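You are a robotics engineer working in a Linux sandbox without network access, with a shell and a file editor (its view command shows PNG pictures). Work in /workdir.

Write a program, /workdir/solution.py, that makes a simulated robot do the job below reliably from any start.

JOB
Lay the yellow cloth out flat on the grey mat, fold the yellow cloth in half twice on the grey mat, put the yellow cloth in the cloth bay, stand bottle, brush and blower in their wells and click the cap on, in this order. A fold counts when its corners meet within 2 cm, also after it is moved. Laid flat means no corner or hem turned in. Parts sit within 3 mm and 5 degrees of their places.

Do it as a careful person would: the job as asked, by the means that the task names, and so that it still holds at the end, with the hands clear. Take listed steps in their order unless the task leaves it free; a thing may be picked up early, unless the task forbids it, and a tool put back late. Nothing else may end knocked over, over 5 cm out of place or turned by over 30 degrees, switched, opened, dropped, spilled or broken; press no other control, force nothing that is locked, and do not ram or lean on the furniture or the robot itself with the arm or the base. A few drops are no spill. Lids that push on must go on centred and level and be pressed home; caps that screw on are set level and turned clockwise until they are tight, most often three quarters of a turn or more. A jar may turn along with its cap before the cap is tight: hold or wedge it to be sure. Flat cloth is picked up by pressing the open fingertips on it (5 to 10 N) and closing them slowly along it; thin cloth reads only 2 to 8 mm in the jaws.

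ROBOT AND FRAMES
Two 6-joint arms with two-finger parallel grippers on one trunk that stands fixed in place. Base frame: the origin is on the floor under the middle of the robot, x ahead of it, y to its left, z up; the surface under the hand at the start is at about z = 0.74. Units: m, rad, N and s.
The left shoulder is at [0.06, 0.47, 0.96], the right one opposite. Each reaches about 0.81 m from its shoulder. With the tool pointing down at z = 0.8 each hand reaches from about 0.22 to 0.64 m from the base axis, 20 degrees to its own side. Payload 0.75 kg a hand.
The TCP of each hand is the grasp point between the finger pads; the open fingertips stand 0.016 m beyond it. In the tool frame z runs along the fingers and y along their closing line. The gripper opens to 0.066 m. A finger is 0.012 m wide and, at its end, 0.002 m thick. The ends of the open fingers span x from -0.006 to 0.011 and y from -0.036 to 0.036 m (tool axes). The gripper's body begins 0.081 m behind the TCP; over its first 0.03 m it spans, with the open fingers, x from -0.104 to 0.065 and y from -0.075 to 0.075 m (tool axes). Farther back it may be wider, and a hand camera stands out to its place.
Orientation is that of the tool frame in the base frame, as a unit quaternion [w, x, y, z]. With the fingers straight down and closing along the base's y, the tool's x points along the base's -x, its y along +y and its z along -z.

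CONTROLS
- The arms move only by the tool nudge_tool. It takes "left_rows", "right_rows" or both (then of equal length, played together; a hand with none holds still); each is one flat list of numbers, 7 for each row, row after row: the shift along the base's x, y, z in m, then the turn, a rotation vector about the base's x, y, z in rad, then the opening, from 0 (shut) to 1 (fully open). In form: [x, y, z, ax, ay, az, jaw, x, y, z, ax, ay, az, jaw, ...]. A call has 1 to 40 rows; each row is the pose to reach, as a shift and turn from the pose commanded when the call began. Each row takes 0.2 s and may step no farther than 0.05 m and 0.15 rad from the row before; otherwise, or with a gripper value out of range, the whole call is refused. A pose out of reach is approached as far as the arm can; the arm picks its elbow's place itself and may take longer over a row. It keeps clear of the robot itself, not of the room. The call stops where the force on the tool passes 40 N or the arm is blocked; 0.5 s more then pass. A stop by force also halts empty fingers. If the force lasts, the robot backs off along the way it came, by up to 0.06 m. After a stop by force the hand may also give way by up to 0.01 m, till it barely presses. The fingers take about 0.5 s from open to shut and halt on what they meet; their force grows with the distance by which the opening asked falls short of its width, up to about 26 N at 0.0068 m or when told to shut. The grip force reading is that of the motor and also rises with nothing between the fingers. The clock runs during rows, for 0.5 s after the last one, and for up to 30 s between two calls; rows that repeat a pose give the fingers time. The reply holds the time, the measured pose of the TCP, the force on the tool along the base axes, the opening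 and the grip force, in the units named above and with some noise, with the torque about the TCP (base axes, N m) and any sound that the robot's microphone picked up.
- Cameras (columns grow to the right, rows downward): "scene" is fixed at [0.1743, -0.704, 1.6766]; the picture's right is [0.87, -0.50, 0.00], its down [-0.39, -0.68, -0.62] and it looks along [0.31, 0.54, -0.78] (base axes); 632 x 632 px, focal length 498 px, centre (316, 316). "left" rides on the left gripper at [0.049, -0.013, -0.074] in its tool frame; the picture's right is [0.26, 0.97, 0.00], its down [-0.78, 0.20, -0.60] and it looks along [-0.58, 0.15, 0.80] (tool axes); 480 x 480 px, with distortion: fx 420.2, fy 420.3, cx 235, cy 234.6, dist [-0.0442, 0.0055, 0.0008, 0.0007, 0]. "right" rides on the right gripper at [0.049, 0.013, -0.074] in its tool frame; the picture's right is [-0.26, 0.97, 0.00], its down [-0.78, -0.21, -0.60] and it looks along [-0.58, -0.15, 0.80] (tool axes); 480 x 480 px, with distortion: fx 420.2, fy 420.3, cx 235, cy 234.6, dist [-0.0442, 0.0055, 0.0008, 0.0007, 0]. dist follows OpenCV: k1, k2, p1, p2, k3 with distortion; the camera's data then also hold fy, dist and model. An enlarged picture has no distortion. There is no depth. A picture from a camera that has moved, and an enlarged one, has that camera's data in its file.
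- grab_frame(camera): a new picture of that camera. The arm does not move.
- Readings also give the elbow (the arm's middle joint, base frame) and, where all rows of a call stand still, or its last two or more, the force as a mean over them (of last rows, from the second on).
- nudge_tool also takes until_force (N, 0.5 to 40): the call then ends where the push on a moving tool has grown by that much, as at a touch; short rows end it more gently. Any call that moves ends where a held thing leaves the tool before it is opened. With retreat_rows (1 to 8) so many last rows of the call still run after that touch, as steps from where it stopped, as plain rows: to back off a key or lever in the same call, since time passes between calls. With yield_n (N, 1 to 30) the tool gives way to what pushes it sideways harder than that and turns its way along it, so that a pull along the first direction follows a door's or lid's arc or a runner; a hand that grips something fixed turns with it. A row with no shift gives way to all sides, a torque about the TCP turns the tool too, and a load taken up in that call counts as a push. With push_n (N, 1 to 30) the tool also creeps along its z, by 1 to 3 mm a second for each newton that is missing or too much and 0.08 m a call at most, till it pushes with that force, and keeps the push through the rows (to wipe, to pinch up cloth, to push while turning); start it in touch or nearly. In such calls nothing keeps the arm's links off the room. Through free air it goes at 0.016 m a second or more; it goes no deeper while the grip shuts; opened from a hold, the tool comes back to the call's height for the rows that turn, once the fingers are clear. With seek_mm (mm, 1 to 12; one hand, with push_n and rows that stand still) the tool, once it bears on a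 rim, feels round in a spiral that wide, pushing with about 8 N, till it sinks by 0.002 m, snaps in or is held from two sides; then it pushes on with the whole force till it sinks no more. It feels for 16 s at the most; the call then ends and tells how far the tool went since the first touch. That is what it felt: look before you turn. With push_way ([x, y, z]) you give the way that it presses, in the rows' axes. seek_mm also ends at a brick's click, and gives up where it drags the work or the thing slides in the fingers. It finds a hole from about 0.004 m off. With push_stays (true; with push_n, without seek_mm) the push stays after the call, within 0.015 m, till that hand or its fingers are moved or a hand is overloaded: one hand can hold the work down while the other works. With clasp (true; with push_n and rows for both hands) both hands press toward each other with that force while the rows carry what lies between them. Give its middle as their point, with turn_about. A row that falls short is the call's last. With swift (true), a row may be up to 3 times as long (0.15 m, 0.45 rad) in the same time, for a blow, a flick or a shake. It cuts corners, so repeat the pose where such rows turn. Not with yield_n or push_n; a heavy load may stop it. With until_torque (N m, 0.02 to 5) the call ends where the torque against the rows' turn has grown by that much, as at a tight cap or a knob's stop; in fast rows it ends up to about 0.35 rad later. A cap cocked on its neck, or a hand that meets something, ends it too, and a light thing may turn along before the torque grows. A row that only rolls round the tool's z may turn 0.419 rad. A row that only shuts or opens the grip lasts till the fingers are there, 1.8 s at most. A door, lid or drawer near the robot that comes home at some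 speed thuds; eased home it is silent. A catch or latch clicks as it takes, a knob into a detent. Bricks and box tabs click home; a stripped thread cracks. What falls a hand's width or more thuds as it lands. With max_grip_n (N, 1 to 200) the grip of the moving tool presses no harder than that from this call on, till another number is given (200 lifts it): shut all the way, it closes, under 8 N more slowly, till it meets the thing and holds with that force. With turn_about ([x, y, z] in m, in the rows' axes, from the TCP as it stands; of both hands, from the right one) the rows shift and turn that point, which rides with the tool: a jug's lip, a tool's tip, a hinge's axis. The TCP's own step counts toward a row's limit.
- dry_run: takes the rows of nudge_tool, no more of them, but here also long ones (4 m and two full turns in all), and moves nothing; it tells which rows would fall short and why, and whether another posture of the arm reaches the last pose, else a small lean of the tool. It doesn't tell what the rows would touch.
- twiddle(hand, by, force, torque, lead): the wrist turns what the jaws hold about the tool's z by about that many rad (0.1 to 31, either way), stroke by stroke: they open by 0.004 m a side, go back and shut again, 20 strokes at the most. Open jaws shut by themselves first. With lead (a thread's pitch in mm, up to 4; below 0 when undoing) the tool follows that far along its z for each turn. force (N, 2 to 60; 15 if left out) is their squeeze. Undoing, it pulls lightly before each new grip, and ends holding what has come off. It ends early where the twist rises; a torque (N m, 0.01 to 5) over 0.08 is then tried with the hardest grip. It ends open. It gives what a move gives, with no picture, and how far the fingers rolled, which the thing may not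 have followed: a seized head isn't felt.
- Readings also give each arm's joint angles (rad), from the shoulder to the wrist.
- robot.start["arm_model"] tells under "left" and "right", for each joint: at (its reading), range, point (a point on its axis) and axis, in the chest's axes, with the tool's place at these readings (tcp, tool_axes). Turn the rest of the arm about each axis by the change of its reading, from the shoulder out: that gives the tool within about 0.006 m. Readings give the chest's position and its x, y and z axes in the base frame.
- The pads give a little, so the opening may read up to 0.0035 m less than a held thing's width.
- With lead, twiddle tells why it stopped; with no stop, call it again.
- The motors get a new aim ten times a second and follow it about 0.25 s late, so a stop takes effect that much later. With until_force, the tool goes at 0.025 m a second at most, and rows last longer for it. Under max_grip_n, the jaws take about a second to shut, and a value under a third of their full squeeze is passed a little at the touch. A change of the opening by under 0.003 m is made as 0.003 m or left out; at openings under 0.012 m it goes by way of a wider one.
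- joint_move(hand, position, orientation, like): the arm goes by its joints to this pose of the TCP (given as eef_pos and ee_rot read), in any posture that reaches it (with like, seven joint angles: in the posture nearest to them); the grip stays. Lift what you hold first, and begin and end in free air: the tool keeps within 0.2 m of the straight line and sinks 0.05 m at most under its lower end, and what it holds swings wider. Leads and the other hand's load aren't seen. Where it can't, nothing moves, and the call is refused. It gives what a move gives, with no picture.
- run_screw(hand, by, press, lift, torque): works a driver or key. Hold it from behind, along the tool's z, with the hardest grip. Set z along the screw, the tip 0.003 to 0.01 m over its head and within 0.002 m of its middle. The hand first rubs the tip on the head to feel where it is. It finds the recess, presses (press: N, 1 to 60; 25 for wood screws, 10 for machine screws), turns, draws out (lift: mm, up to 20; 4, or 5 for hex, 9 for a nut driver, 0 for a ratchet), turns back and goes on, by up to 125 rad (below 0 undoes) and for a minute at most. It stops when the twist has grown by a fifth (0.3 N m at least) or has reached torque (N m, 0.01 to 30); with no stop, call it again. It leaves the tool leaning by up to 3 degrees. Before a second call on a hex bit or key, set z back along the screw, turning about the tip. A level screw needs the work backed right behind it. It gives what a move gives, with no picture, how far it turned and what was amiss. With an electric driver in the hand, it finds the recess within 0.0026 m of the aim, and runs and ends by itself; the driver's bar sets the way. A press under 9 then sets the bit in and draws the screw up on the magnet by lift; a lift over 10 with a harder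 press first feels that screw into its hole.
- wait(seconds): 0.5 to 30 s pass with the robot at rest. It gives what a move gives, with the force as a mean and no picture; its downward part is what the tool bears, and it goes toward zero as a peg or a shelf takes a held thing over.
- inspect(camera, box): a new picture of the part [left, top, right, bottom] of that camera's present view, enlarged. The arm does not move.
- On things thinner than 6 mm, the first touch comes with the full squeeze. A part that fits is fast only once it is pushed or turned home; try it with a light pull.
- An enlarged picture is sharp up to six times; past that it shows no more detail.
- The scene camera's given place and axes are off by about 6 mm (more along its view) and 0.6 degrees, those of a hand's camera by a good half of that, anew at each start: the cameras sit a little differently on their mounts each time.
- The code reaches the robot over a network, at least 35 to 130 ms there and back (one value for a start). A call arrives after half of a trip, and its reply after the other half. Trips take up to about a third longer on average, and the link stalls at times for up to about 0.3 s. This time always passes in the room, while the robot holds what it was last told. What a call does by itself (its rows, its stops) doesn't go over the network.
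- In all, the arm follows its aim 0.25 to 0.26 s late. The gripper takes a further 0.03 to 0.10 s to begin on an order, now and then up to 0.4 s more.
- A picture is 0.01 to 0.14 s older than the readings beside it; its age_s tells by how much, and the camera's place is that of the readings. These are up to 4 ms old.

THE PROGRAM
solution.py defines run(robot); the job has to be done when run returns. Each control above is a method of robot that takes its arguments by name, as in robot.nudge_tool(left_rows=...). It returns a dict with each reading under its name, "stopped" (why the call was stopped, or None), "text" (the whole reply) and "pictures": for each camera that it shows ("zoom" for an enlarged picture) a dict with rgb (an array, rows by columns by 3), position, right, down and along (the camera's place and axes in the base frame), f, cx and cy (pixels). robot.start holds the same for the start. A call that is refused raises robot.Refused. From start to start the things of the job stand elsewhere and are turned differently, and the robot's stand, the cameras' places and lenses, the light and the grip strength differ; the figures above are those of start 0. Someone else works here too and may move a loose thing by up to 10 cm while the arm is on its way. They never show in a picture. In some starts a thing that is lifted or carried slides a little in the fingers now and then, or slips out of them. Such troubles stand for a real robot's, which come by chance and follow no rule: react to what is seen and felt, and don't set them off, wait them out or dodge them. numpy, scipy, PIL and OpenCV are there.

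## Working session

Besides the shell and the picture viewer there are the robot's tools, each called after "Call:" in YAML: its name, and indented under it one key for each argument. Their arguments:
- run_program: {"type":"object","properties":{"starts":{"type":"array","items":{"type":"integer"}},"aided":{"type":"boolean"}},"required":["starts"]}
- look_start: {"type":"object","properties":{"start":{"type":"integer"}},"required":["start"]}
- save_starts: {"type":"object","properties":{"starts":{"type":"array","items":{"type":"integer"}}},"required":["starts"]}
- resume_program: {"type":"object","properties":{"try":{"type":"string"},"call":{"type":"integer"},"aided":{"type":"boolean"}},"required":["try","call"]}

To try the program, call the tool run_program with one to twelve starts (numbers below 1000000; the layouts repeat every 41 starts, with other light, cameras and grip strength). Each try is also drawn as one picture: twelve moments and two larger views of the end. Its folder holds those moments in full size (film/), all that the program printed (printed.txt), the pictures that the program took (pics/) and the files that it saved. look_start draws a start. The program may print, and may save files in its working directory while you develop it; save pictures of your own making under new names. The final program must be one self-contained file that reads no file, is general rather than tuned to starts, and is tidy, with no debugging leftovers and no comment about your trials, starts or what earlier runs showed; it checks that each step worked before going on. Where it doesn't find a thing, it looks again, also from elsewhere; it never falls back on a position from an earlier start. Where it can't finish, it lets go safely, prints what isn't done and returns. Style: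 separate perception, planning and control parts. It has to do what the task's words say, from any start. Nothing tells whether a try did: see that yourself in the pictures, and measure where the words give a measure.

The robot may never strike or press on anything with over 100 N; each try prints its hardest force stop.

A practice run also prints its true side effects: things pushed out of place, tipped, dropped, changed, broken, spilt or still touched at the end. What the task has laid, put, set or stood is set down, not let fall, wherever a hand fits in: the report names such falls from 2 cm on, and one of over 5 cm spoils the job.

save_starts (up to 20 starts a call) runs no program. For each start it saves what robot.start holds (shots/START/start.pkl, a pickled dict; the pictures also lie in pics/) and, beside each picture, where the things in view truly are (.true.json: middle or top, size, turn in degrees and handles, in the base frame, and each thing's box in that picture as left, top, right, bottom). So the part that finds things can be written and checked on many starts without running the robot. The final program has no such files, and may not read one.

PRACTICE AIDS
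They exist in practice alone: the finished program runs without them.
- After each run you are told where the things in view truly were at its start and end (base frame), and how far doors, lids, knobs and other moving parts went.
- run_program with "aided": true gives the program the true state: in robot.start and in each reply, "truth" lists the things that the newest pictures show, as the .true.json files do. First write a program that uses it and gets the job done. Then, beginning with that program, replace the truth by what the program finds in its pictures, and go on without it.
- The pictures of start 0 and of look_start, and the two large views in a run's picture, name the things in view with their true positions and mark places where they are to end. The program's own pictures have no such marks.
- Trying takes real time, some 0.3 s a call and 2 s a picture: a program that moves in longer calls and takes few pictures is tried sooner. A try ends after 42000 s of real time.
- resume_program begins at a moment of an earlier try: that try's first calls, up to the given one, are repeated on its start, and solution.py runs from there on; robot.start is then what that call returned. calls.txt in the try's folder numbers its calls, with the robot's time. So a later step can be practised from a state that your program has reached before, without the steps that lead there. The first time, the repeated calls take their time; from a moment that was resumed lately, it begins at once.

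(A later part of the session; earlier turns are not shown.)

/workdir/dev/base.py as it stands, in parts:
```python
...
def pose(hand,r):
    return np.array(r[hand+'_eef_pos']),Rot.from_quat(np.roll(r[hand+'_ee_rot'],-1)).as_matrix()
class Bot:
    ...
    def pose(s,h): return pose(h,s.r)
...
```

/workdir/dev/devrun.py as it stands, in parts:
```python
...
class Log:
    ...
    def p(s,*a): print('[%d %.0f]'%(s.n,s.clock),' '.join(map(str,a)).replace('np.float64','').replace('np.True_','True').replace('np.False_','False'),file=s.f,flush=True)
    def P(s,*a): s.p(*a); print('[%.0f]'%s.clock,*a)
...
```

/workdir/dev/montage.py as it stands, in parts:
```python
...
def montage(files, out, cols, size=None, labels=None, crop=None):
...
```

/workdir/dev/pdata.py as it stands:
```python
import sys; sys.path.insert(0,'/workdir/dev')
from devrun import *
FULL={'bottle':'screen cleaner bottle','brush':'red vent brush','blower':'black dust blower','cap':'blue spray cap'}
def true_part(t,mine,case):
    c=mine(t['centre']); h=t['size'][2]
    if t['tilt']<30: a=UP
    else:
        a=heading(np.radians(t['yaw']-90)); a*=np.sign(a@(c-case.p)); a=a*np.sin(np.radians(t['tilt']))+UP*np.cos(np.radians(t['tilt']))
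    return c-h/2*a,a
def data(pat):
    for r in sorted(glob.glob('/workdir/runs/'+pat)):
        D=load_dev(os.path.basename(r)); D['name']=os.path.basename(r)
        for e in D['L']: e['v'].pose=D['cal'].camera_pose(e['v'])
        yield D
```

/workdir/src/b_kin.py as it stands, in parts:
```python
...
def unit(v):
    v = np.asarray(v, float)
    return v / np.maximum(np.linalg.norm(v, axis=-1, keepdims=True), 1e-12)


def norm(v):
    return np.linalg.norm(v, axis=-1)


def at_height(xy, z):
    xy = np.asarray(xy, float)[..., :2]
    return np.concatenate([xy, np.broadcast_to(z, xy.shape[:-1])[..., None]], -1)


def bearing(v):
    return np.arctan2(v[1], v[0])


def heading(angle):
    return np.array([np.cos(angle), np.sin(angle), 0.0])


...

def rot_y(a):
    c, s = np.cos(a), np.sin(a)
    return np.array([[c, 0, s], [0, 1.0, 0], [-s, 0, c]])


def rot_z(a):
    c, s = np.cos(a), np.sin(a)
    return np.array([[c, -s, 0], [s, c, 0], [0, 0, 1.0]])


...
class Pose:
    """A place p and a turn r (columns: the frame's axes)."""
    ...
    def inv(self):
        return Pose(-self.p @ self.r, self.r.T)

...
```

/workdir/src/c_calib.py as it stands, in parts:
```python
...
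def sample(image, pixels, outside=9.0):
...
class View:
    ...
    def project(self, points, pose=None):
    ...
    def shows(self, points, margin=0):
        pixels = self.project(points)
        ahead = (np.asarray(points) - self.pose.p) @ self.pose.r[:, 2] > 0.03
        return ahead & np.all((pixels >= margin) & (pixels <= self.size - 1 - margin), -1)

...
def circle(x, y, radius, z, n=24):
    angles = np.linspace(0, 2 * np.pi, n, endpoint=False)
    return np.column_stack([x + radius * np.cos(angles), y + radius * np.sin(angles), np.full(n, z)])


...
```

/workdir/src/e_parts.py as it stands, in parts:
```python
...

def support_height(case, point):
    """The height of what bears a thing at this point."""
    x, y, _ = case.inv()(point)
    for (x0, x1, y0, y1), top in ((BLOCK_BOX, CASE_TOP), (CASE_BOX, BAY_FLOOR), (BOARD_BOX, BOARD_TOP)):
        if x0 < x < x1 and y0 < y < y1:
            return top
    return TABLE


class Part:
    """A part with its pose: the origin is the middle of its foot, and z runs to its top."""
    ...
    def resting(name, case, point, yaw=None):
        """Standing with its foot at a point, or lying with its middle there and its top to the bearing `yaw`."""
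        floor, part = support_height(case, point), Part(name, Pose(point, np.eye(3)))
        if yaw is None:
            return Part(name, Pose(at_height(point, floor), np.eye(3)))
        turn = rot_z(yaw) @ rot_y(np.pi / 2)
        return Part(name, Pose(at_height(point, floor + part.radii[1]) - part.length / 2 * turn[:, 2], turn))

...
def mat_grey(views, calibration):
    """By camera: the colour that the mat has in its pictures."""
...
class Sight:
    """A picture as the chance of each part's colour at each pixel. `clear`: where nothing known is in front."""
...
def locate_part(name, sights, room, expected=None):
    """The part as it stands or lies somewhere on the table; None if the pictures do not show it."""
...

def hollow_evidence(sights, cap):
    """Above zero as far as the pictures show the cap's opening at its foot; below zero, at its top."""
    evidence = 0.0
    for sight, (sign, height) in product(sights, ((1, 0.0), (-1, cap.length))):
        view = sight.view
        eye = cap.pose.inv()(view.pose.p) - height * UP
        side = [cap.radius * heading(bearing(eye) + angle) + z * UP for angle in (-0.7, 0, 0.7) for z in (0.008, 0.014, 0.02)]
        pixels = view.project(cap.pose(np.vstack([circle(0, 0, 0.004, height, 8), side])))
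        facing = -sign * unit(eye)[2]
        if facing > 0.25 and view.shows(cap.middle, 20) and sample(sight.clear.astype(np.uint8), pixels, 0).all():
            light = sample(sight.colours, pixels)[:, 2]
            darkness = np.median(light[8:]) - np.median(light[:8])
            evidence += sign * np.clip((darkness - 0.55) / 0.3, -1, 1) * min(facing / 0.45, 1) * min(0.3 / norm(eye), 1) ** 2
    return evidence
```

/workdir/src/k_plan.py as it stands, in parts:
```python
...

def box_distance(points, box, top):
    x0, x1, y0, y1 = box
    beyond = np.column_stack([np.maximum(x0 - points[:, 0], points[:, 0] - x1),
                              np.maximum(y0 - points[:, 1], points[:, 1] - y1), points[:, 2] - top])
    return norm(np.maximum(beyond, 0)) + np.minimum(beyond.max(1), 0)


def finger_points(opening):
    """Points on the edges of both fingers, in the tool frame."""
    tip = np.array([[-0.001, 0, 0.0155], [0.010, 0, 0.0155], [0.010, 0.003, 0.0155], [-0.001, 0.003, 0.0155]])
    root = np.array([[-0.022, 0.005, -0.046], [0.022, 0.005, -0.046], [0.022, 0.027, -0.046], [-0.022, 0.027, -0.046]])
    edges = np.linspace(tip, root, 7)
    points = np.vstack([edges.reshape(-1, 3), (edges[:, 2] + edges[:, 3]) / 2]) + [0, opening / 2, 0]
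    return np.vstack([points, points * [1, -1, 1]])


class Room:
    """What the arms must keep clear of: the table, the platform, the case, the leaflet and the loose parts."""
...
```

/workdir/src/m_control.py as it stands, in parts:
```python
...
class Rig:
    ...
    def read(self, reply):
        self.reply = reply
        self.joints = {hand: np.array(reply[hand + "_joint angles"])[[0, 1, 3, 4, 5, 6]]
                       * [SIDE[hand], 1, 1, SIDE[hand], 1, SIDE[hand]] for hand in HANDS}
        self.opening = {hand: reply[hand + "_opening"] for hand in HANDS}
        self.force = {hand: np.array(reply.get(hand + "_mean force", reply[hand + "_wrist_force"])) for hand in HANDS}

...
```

```bash
cd /workdir; python - <<'E'
s=open('src/e_parts.py').read()
a=s.index("def hollow_evidence")
s=s[:a]+'''def end_darkness(sights, cap):
    """For the cap's foot and its top: how much darker than its side that end looks, or NaN if it is not seen."""
    sums, weights = np.zeros(2), np.zeros(2)
    for sight, end in product(sights, (0, 1)):
        view, height = sight.view, end * cap.length
        eye = cap.pose.inv()(view.pose.p) - height * UP
        side = [cap.radius * heading(bearing(eye) + angle) + z * UP for angle in (-0.7, 0, 0.7) for z in (0.008, 0.014, 0.02)]
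        pixels = view.project(cap.pose(np.vstack([circle(0, 0, 0.004, height, 8), side])))
        facing = unit(eye)[2] * (1 if end else -1)
        if facing > 0.25 and view.shows(cap.middle, 20) and sample(sight.clear.astype(np.uint8), pixels, 0).all():
            light, weight = sample(sight.colours, pixels)[:, 2], (facing / norm(eye)) ** 2
            sums[end] += weight * (np.median(light[8:]) - np.median(light[:8]))
            weights[end] += weight
    return sums / np.where(weights > 0.4, weights, np.nan)
'''
s=s.replace('''def support_height(case, point):
    """The height of what bears a thing at this point."""
    x, y, _ = case.inv()(point)
    for (x0, x1, y0, y1), top in ((BLOCK_BOX, CASE_TOP), (CASE_BOX, BAY_FLOOR), (BOARD_BOX, BOARD_TOP)):
        if x0 < x < x1 and y0 < y < y1:
            return top
    return TABLE''','''def support_height(case, point, radius):
    """The height of what bears a thing of this radius at this point."""
    local = at_height(case.inv()(point), 0.0)[None]
    levels = ((BLOCK_BOX, CASE_TOP, 0.0), (CASE_BOX, BAY_FLOOR, 0.0), (BOARD_BOX, BOARD_TOP, 0.6 * radius))
    return next((top for box, top, overhang in levels if box_distance(local, box, top)[0] < overhang), TABLE)''')
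s=s.replace('''        floor, part = support_height(case, point), Part(name, Pose(point, np.eye(3)))
''','''        part = Part(name, Pose(point, np.eye(3)))
        floor = support_height(case, point, part.radius)
''')
open('src/e_parts.py','w').write(s)
k=open('src/k_plan.py').read(); a=k.index('def box_distance'); b=k.index('def finger_points'); fn=k[a:b]
open('src/k_plan.py','w').write(k[:a]+k[b:])
g=open('src/b_kin.py').read(); g=g.replace('def rot_y(a):',fn+'def rot_y(a):'); open('src/b_kin.py','w').write(g)
E
cat > dev/t_p2.py <<'E'
from pdata import *
I=[];Ns=[]
for D in data('044*'):
    cal=D['cal']; room=Room(cal); room.leaflet,room.leaflet_half=Pose(*D['leaflet']),.23; T=D['L'][-1]['truth']
    SV=[e['v'] for e in D['L'] if e['stage']=='start']; cal.grey=mat_grey(SV,cal); P={}
    for n in FULL:
        f,a=true_part(T[FULL[n]],D['mine'],cal.case); P[n]=Part(n,Pose(f,np.eye(3) if a[2]>.9 else rot_z(bearing(a))@rot_y(np.pi/2)))
    V=[e['v'] for e in D['L'] if e['v'].camera=='right']
    dk=np.array([end_darkness([Sight(v,cal,[p for p in P.values() if p.name!='cap'])],P['cap']) for v in V if v.shows(P['cap'].middle)])
    print(D['name'][4:],P['cap'].lying,'open',dk[:,0][~np.isnan(dk[:,0])].round(1),'closed',dk[:,1][~np.isnan(dk[:,1])].round(1),end=' ')
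    # false positives
    fp=[]
    for n in FULL:
        S=[Sight(v,cal,[P[n]]+([P['bottle']] if n=='cap' else [])) for v in V[:4]]; best=0
        import lib; old=lib.climb; got=[0]
        def cl(*a): r=old(*a); got.append(r[0]); return r
        lib.climb=cl; lib.locate_part(n,S,room); lib.climb=old; fp.append(round(max(got),2))
    print('fp',[float(x) for x in fp])
    if D['name'][9:] in ('4','1','5'):
        for v in V[:2]:
            s=Sight(v,cal); I+=[v.rgb,(255*np.dstack([s.chance['red']+s.chance['orange']+s.chance['white'],s.chance['black']+s.chance['white'],s.chance['teal']+s.chance['bristle']]).clip(0,1)*s.clear[...,None]).astype(np.uint8)]
montage(I,'/tmp/a.png',4,400,None)
E
cd dev; python t_p2.py
```

```text
start0 False open [] closed [-0.7 -0.7 -0.8 -0.5 -0.3 -0.7] fp [0.19, 0.0, 0.0, 0.0]
start1 False open [] closed [-0.7 -0.2 -0.7 -0.3] fp [0.27, 0.0, 0.0, 0.0]
start15 True open [0.8] closed [0.5] fp [0.24, 0.0, 0.0, 0.0]
start22 True open [] closed [0.7] fp [0.33, 0.0, 0.0, 0.0]
start26 False open [] closed [-1.  -0.3 -0.5 -0.4 -0.7 -0.8 -0.5] fp [0.2, 0.0, 0.0, 0.0]
start27 True open [0.9 1.3] closed [0.4 0.4] fp [0.29, 0.0, 0.0, 0.0]
start30 True open [1.3] closed [0.3 0.2] fp [0.27, 0.0, 0.0, 0.0]
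start31 False open [] closed [-0.7 -0.8 -0.6 -0.6] fp [0.23, 0.0, 0.0, 0.0]
start35 False open [] closed [-0.4 -0.7 -0.3 -0.2 -0.3] fp [0.22, 0.0, 0.0, 0.0]
start4 True open [] closed [0.4] fp [0.23, 0.0, 0.0, 0.0]
start5 True open [1.4 1. ] closed [] fp [0.27, 0.0, 0.0, 0.0]
start8 False open [] closed [-0.5 -0.6 -0.3] fp [0.38, 0.0, 0.0, 0.0]
```

View /tmp/a.png

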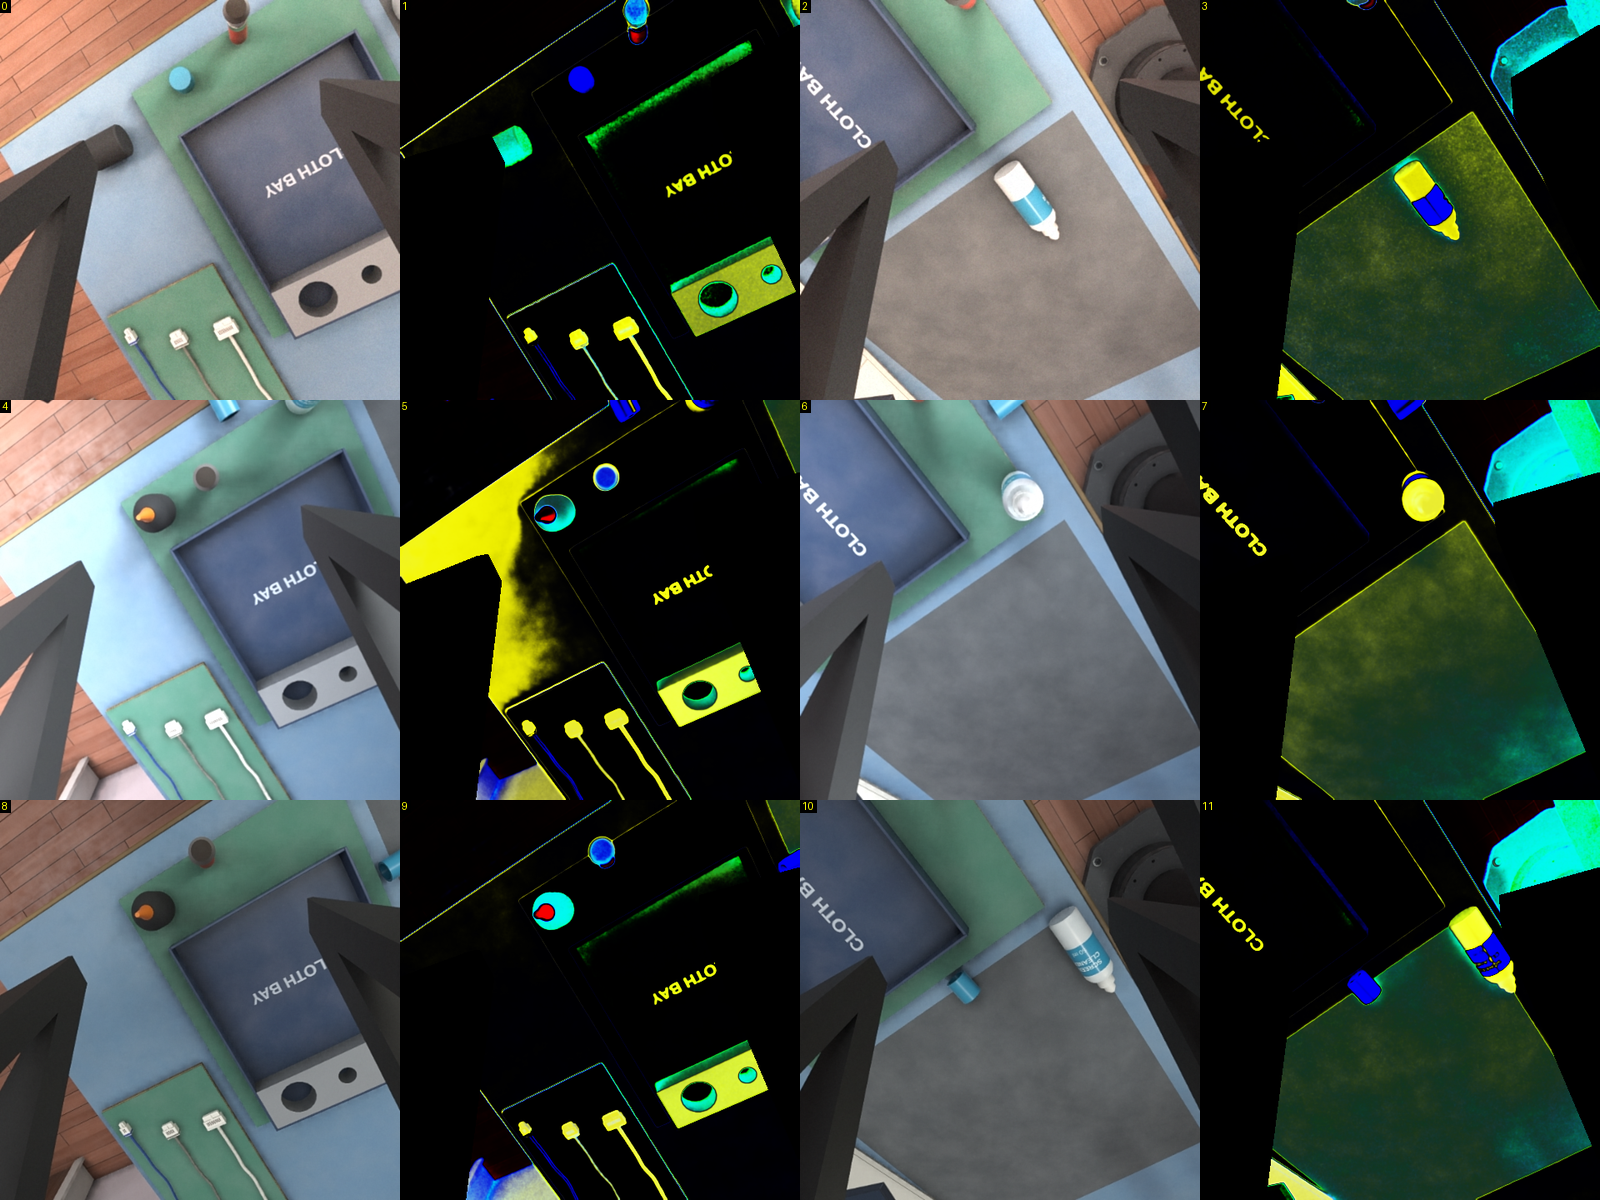

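```bash
cd /workdir; wc -l src/*.py dev/*.py; cat src/a_head.py
```

```text
    56 src/a_head.py
   180 src/b_kin.py
   458 src/c_calib.py
   164 src/d_cloth.py
   252 src/e_parts.py
   150 src/k_plan.py
   233 src/l_plan_cloth.py
   210 src/m_control.py
   393 src/n_cloth.py
    48 src/p_survey.py
   103 dev/base.py
    22 dev/corners.py
   104 dev/devrun.py
    92 dev/edges.py
   191 dev/exp.py
    18 dev/job029.py
   120 dev/jobs.py
    21 dev/lib.py
    52 dev/mock.py
    16 dev/montage.py
    14 dev/pdata.py
     6 dev/pics.py
    14 dev/runner.py
    29 dev/sheet.py
    11 dev/shots.py
     5 dev/show.py
    17 dev/summ.py
    16 dev/t_c.py
    17 dev/t_cal.py
    23 dev/t_cloth.py
    19 dev/t_f1.py
     8 dev/t_f2.py
    12 dev/t_find.py
    57 dev/t_fing.py
    20 dev/t_fit.py
    43 dev/t_geo.py
    23 dev/t_kin.py
    46 dev/t_kin2.py
    28 dev/t_kin3.py
    22 dev/t_p2.py
    26 dev/t_parts.py
    19 dev/t_rel.py
    23 dev/t_sag.py
    12 dev/t_sq.py
    20 dev/t_st.py
    19 dev/vis.py
  3432 total
"""Pack the screen cleaning kit: spread and fold the cloth, stow it, stand the parts, click the cap on.

The file has five parts: the known shapes, kinematics, perception, planning, and control with the job itself.
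All poses are true poses in a frame whose table top is z = TABLE; the arms' readings are mapped into it by a
calibration that the program makes from its own pictures.
"""
from copy import copy
from itertools import islice, permutations, product, tee

import cv2
import numpy as np
from scipy import ndimage
from scipy.optimize import least_squares
from scipy.spatial.transform import Rotation

HANDS = ("left", "right")
UP = np.array([0.0, 0.0, 1.0])

# ======================================================================================================
# Known shapes (m)
# ======================================================================================================
TABLE = 0.74
BOARD_TOP = 0.748
BAY_FLOOR = 0.752
CASE_TOP = 0.776
MAT_HALF = 0.2
CLOTH_SIDE = 0.315
LEAFLET_HALF, LEAFLET_LEAN, LEAFLET_TOP = 0.21, 0.35, TABLE + 0.27
PLATFORM_FRONT, PLATFORM_TOP = 0.21, 0.835  # the robot's own platform
# In the case's frame the origin is the middle of the cloth bay and x points to the wells.
BOARD_BOX = (-0.176, 0.164, -0.13, 0.13)
CASE_BOX = (-0.102, 0.160, -0.103, 0.103)
BAY_HALF = 0.099
BLOCK_BOX = (0.099, 0.157, -0.1, 0.1)
WELLS = {"bottle": (0.128, 0.062, 0.0168), "brush": (0.128, 0.004, 0.0103), "blower": (0.128, -0.058, 0.0208)}
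# The parts are solids of revolution. Rings from the foot up: height, radius, and the colour from there to the next ring.
PROFILES = {
    "bottle": [(0, 0.0148, "white"), (0.0015, 0.016, "white"), (0.03, 0.016, "teal"), (0.0665, 0.016, "white"),
               (0.073, 0.016, "white"), (0.0792, 0.0128, "white"), (0.0793, 0.0092, "white"), (0.0913, 0.0092, "white"),
               (0.0914, 0.006, "white"), (0.098, 0.006, "white"), (0.1025, 0.003, None)],
    "brush": [(0, 0.0084, "red"), (0.0012, 0.0095, "red"), (0.0474, 0.0095, "steel"), (0.0576, 0.0089, "bristle"),
              (0.0785, 0.0118, "bristle"), (0.084, 0.008, None)],
    "blower": [(0, 0.018, "black"), (0.0025, 0.02, "black"), (0.044, 0.02, "black"), (0.056, 0.017, "black"),
               (0.066, 0.0067, "orange"), (0.076, 0.0043, "orange"), (0.1, 0.002, None)],
    "cap": [(0, 0.012, "teal"), (0.028, 0.012, None)]}
CAP_SEAT = 0.0792  # the height of the cap's rim on the bottle

JAW_SPAN = 0.066
TIP = np.array([0.004, 0.0, 0.016])  # middle of the fingertips in the tool frame
# Outline of the open +y finger as its camera sees it: inner edge, tip, outer edge.
FINGER = np.array([[-0.0211, 0.0379, -0.0455], [-0.0002, 0.0323, 0.0143], [0.0094, 0.0323, 0.0143],
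                   [0.0094, 0.0347, 0.0143], [0.0186, 0.0533, -0.0305]])


class Failed(Exception):
    """A step could not be done."""
```

```bash
cd /workdir; cat src/b_kin.py; cat src/k_plan.py
```

```text
# ======================================================================================================
# Geometry and kinematics
# ======================================================================================================
SHOULDER = {"left": np.array([0.06, 0.47, 0.96]), "right": np.array([0.06, -0.47, 0.96])}
SIDE = {"left": -1.0, "right": 1.0}
UPPER_ARM = np.array([0.0595, 0.0, 0.3])
FOREARM = 0.3
WRIST_TO_TCP = 0.1997
JOINT_LOW = np.array([-2.9, -1.7, 0.33, -2.9, -1.75, -2.93])
JOINT_HIGH = np.array([2.9, 1.17, 2.95, 2.9, 2.13, 2.93])


def unit(v):
    v = np.asarray(v, float)
    return v / np.maximum(np.linalg.norm(v, axis=-1, keepdims=True), 1e-12)


def norm(v):
    return np.linalg.norm(v, axis=-1)


def at_height(xy, z):
    xy = np.asarray(xy, float)[..., :2]
    return np.concatenate([xy, np.broadcast_to(z, xy.shape[:-1])[..., None]], -1)


def bearing(v):
    return np.arctan2(v[1], v[0])


def heading(angle):
    return np.array([np.cos(angle), np.sin(angle), 0.0])


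def wrap(angle, period=2 * np.pi):
    return (angle + period / 2) % period - period / 2


def box_distance(points, box, top):
    x0, x1, y0, y1 = box
    beyond = np.column_stack([np.maximum(x0 - points[:, 0], points[:, 0] - x1),
                              np.maximum(y0 - points[:, 1], points[:, 1] - y1), points[:, 2] - top])
    return norm(np.maximum(beyond, 0)) + np.minimum(beyond.max(1), 0)


def rot_y(a):
    c, s = np.cos(a), np.sin(a)
    return np.array([[c, 0, s], [0, 1.0, 0], [-s, 0, c]])


def rot_z(a):
    c, s = np.cos(a), np.sin(a)
    return np.array([[c, -s, 0], [s, c, 0], [0, 0, 1.0]])


def rot_exp(v):
    return cv2.Rodrigues(np.asarray(v, float))[0]


def rot_log(r):
    return Rotation.from_matrix(r).as_rotvec()


class Pose:
    """A place p and a turn r (columns: the frame's axes)."""

    def __init__(self, p, r):
        self.p, self.r = np.asarray(p, float), np.asarray(r, float)

    def __matmul__(self, other):
        return Pose(self.p + self.r @ other.p, self.r @ other.r)

    def __call__(self, points):
        return np.asarray(points) @ self.r.T + self.p

    def inv(self):
        return Pose(-self.p @ self.r, self.r.T)

    def shifted(self, by):
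        return Pose(self.p + by, self.r)

    def towards(self, other, t):
        return Pose(self.p + t * (other.p - self.p), rot_exp(t * rot_log(other.r @ self.r.T)) @ self.r)

    def gap(self, other):
        """Distance and angle to another pose."""
        cosine = (np.trace(other.r @ self.r.T) - 1) / 2
        return norm(other.p - self.p), np.arccos(np.clip(cosine, -1, 1))


def camera_mount(hand):
    side = SIDE[hand]
    axes = np.array([[-0.256 * side, 0.9667, 0.0], [-0.7756, -0.2055 * side, -0.5968],
                     [-0.577, -0.1527 * side, 0.8024]]).T
    return Pose([0.0487, 0.0129 * side, -0.0737], Rotation.from_matrix(axes).as_matrix())


CAMERA_MOUNT = {hand: camera_mount(hand) for hand in HANDS}


def tool_turn(facing, tilt=0.0, roll=0.0):
    """Fingers down and closing across the bearing `facing`, then tilted that way and rolled."""
    return rot_z(facing) @ rot_y(np.pi - tilt) @ rot_z(-roll)


def arm_frames(hand, q):
    """Joint axes, a point on each axis, and the tool's pose for the six joint angles q."""
    shoulder = SHOULDER[hand]
    waist = rot_z(q[0])
    upper = waist @ rot_y(q[1])
    elbow = shoulder + upper @ UPPER_ARM
    fore = upper @ rot_y(q[2])
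    wrist = elbow + FOREARM * fore[:, 2]
    rolled = fore @ rot_z(q[3])
    tool = rolled @ rot_y(q[4]) @ rot_z(q[5])
    axes = np.array([UP, waist[:, 1], waist[:, 1], fore[:, 2], rolled[:, 1], tool[:, 2]])
    points = np.array([shoulder, shoulder, elbow, wrist, wrist, wrist])
    return axes, points, Pose(wrist + WRIST_TO_TCP * tool[:, 2], tool)


def forward(hand, q):
    return arm_frames(hand, q)[2]


def inverse(hand, pose, like=None):
    """The elbow-up joint angles for a tool pose, or None: those nearest to `like`, else those with the wrist bent down."""
    wrist = pose.p - WRIST_TO_TCP * pose.r[:, 2] - SHOULDER[hand]
    upper, crank = norm(UPPER_ARM), np.arctan2(UPPER_ARM[0], UPPER_ARM[2])
    cosine = (wrist @ wrist - upper ** 2 - FOREARM ** 2) / (2 * upper * FOREARM)
    if abs(cosine) > 1:
        return None
    bend = np.arccos(cosine)
    lean = np.arctan2(np.hypot(*wrist[:2]), wrist[2]) - np.arctan2(FOREARM * np.sin(bend), upper + FOREARM * cosine)
    arm = [bearing(wrist), lean - crank, bend + crank]
    m = (rot_z(arm[0]) @ rot_y(lean + bend)).T @ pose.r
    options = [np.array(arm + [np.arctan2(s * m[1, 2], s * m[0, 2]), s * np.arccos(np.clip(m[2, 2], -1, 1)),
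                               np.arctan2(s * m[2, 1], -s * m[2, 0])]) for s in (1, -1)]
    return options[0] if like is None else min(options, key=lambda q: np.abs(q - like).sum())


def within_limits(q):
    return q is not None and bool(np.all(q >= JOINT_LOW) and np.all(q <= JOINT_HIGH))


def servo_lead(hand, q):
    """How far each joint's aim must lead it: the sag under gravity, and the friction's half width."""
    axes, points, tool = arm_frames(hand, q)
    shoulder, elbow, wrist = points[0], points[2], points[3]
    masses = [(0.79, shoulder + 0.68 * (elbow - shoulder), 1), (0.73, elbow + 0.62 * (wrist - elbow), 2),
              (0.82, wrist + 0.096 * tool.r[:, 2], 4)]
    load = np.zeros(6)
    for mass, centre, last in masses:
        levers = (centre - points)[:last + 1]
        load[:last + 1] += 9.81 * mass * (axes[:last + 1, 1] * levers[:, 0] - axes[:last + 1, 0] * levers[:, 1])
    sag = -1e-3 * np.array([0, 3.1, 1.5, 10.0, 5.0, 0]) * load
    friction = 1e-3 * (np.array([2.5, 7.0, 7.0, 4.5, 5.0, 4.5]) + np.array([0, 1.6, 0, 0, 0, 0]) * np.abs(load))
    return sag, friction


class ArmModel:
    """One arm with the errors of its readings: base shift and turn, joint zeros, camera shift and turn."""
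    PRIOR = np.array([0.005] * 3 + [0.008] * 3 + [0.04, 0.015, 0.015, 0.08, 0.03, 0.05] + [0.0035] * 3 + [0.004] * 3)

    def __init__(self, hand, errors):
        self.hand = hand
        turn = rot_exp(errors[3:6])
        self.base = Pose(SHOULDER[hand] + errors[:3] - turn @ SHOULDER[hand], turn)
        self.zeros = errors[6:12]
        self.mount = Pose(CAMERA_MOUNT[hand].p + errors[12:15], CAMERA_MOUNT[hand].r @ rot_exp(errors[15:18]))

    def tool(self, q):
        return self.base @ forward(self.hand, q + self.zeros)

    def true_tool(self, q, read):
        return self.tool(q) @ forward(self.hand, q).inv() @ read

    def joints(self, pose, like=None):
        """The joint readings at which the tool truly has this pose, or None if it is out of reach."""
        q = inverse(self.hand, self.base.inv() @ pose, like)
        return q - self.zeros if q is not None and within_limits(q - self.zeros) else None
# ======================================================================================================
# Planning: the room and paths through it
# ======================================================================================================
ARM_GAP = 0.03
LEAST_WRIST_BEND = 0.3  # nearer to straight, the wrist would have to spin
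LEVEL = np.zeros(3)
AHEAD, LEFTWARD = heading(0), heading(np.pi / 2)


def finger_points(opening):
    """Points on the edges of both fingers, in the tool frame."""
    tip = np.array([[-0.001, 0, 0.0155], [0.010, 0, 0.0155], [0.010, 0.003, 0.0155], [-0.001, 0.003, 0.0155]])
    root = np.array([[-0.022, 0.005, -0.046], [0.022, 0.005, -0.046], [0.022, 0.027, -0.046], [-0.022, 0.027, -0.046]])
    edges = np.linspace(tip, root, 7)
    points = np.vstack([edges.reshape(-1, 3), (edges[:, 2] + edges[:, 3]) / 2]) + [0, opening / 2, 0]
    return np.vstack([points, points * [1, -1, 1]])


class Room:
    """What the arms must keep clear of: the table, the platform, the case, the leaflet and the loose parts."""

    def __init__(self, calibration):
        self.calibration = calibration
        self.parts = {}
        self.leaflet, self.leaflet_half = calibration.mat @ Pose([MAT_HALF - 0.075, 0, 0], np.eye(3)), 0.36

    def on_table(self, point):
        """Whether a point is over the part of the table that the job's things can be on."""
        x, y, _ = self.calibration.case.inv()(point)
        before_leaflet = self.leaflet.inv()(point)[0] < 0 or abs(self.leaflet.inv()(point)[1]) > self.leaflet_half
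        return bool(-0.225 < x < 0.32 and -0.36 < y < 0.8 and before_leaflet)

    def distance(self, points, skip=()):
        """How far points are from all but the table."""
        in_case, (x, y, z) = self.calibration.case.inv()(points), self.leaflet.inv()(points).T
        before = (z - TABLE) * np.sin(LEAFLET_LEAN) - x * np.cos(LEAFLET_LEAN)
        gaps = [np.maximum(before, np.maximum(z - LEAFLET_TOP, np.abs(y) - self.leaflet_half))]
        if "case" not in skip:
            to_wall = BAY_HALF - np.abs(in_case[:, :2]).max(1)
            outside = np.minimum(box_distance(in_case, CASE_BOX, CASE_TOP), box_distance(in_case, BOARD_BOX, BOARD_TOP))
            gaps.append(np.where(to_wall > 0, np.hypot(to_wall, np.maximum(z - CASE_TOP, 0)), outside))
        gaps += [part.distance(points) for name, part in self.parts.items() if name not in skip]
        return np.min(gaps, 0)

    def clearance(self, hand, q, opening=JAW_SPAN, skip=(), load=None):
        """The arm's least gap to the room; its fingers may touch the table. `load`: balls in the tool frame."""
        arm = self.calibration.arm[hand]
        tool = arm.tool(q)
        centres, radii = (column[FINGER_BALLS:-10] for column in robot_balls(arm, q))
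        gaps = [np.minimum(self.distance(centres, skip), centres[:, 2] - TABLE) - radii,
                box_distance(centres, (-1, PLATFORM_FRONT - 0.03, -1, 1), PLATFORM_TOP) - radii,
                self.distance(tool(finger_points(opening)), skip)]
        if load is not None:
            gaps.append(self.distance(tool(load[:, :3]), skip) - load[:, 3])
        return min(gap.min() for gap in gaps)

    def arms_apart(self, joints):
        (a, a_radii), (b, b_radii) = (robot_balls(self.calibration.arm[hand], joints[hand]) for hand in HANDS)
        return (norm(a[:, None] - b[None]) - a_radii[:, None] - b_radii[None]).min()

    def admits(self, hand, pose, opening, margin=0.01, joints=None, **options):
        """The joint readings for a pose that is well within reach and clear, also of the other arm's `joints`."""
        arm = self.calibration.arm[hand]
        q = arm.joints(pose)
        farther = pose.shifted(0.016 * unit(at_height(pose.p - SHOULDER[hand], 0)))
        if q is None or q[4] < LEAST_WRIST_BEND or arm.joints(farther) is None:
            return None
        if joints is not None and self.arms_apart({**joints, hand: q}) < ARM_GAP:
            return None
        return q if self.clearance(hand, q, opening, **options) >= margin else None


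def straight_path(arm, q, poses, counts=None):
    """Joint readings that take the tool from q along straight lines through the poses, or None."""
    path, last = [q], arm.tool(q)
    for k, pose in enumerate(poses):
        count = counts[k] if counts else steps_between(last, pose)
        for t in np.arange(1, count + 1) / count:
            q = arm.joints(last.towards(pose, t), path[-1])
            if q is None or np.abs(q - path[-1]).max() > 0.6:
                return None
            path.append(q)
        last = pose


def steps_between(a, b):
    shift, turn = a.gap(b)
    return int(max(shift / 0.015, turn / 0.06)) + 1


def joint_path(q, goal):
    return np.linspace(q, goal, int(np.abs(goal - q).max() / 0.04) + 2)


def stretch_paths(paths):
    """Resample the hands' paths to one length."""
    count = max(len(path) for path in paths.values())
    return {hand: resample(path, np.linspace(0, len(path) - 1, count)) for hand, path in paths.items()}


def resample(path, places):
    return np.column_stack([np.interp(places, np.arange(len(path)), column) for column in np.transpose(path)])


def free_paths(room, hand, q, goal, opening, load=None):
    """Paths from q to the goal's joints that keep clear of the room, the shortest first."""
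    arm = room.calibration.arm[hand]
    ends = [room.clearance(hand, end, opening, load=load) for end in (q, goal)]
    low = min(arm.tool(end).p[2] for end in (q, goal))
    for height in (0.0, 0.87, 0.93, 1.0, 1.07, 1.14):
        legs = []
        for end in (q, goal):
            pose = arm.tool(end)
            inward = unit(at_height(SHOULDER[hand] - pose.p, 0)) * max(0, height - pose.p[2])
            options = (straight_path(arm, end, [Pose(at_height(pose.p + share * inward, max(pose.p[2], height)), pose.r)])
                       for share in (0, 0.3, 0.7))
            legs.append(next((leg for leg in options if leg is not None), None))
        if legs[0] is None or legs[1] is None:
            continue
        across = joint_path(legs[0][-1], legs[1][-1])
        tight = [(legs[0], min(ends[0], 0.02) - 0.004), (across, min(*ends, 0.035) - 0.003),
                 (legs[1], min(ends[1], 0.02) - 0.004)]
        if (all(room.clearance(hand, step, opening, load=load) >= margin for leg, margin in tight for step in leg)
                and all(arm.tool(step).p[2] >= max(min(low, 0.9) - 0.01, 0.83) for step in across)):
            yield np.vstack([legs[0], across[1:], legs[1][-2::-1]])


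def looking_pose(hand, target, turn, distance):
    """The tool pose with this turn whose camera has the target in the free middle of its picture."""
    mount = CAMERA_MOUNT[hand]
    sight = turn @ mount.r @ unit([-0.03 * SIDE[hand], -0.14, 1])
    return Pose(target - distance * sight - turn @ mount.p, turn)


def plan_view(room, hand, target, distance, joints=None, swing=0.0, tilt=-0.3, roll=0.0, load=None):
    """Joint readings from which the hand's camera sees the target, as nearly as asked as the arm can; or None."""
    options = sorted(((abs(more) + 0.6 * abs(turn) + 5 * nearer, more, turn, nearer) for nearer in (0, 0.06, 0.12)
                      for more in (0, -0.15, 0.15, 0.3, 0.45, 0.6, 0.8, 1.0) for turn in (0, 0.4, -0.4, 0.9, -0.9)))
    for _, more, turn, nearer in options:
        facing = bearing(target - SHOULDER[hand]) + swing + turn
        pose = looking_pose(hand, target, tool_turn(facing, tilt + more, roll), max(distance - nearer, 0.17))
        q = room.admits(hand, pose, JAW_SPAN, 0.035, joints, load=load)
        if q is not None and pose.p[2] > TABLE + 0.06:
            return q
    return None


def resting_joints(room, hand):
    return room.calibration.arm[hand].joints(Pose([0.36, -0.42 * SIDE[hand], 1.07], tool_turn(0.0)))
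```

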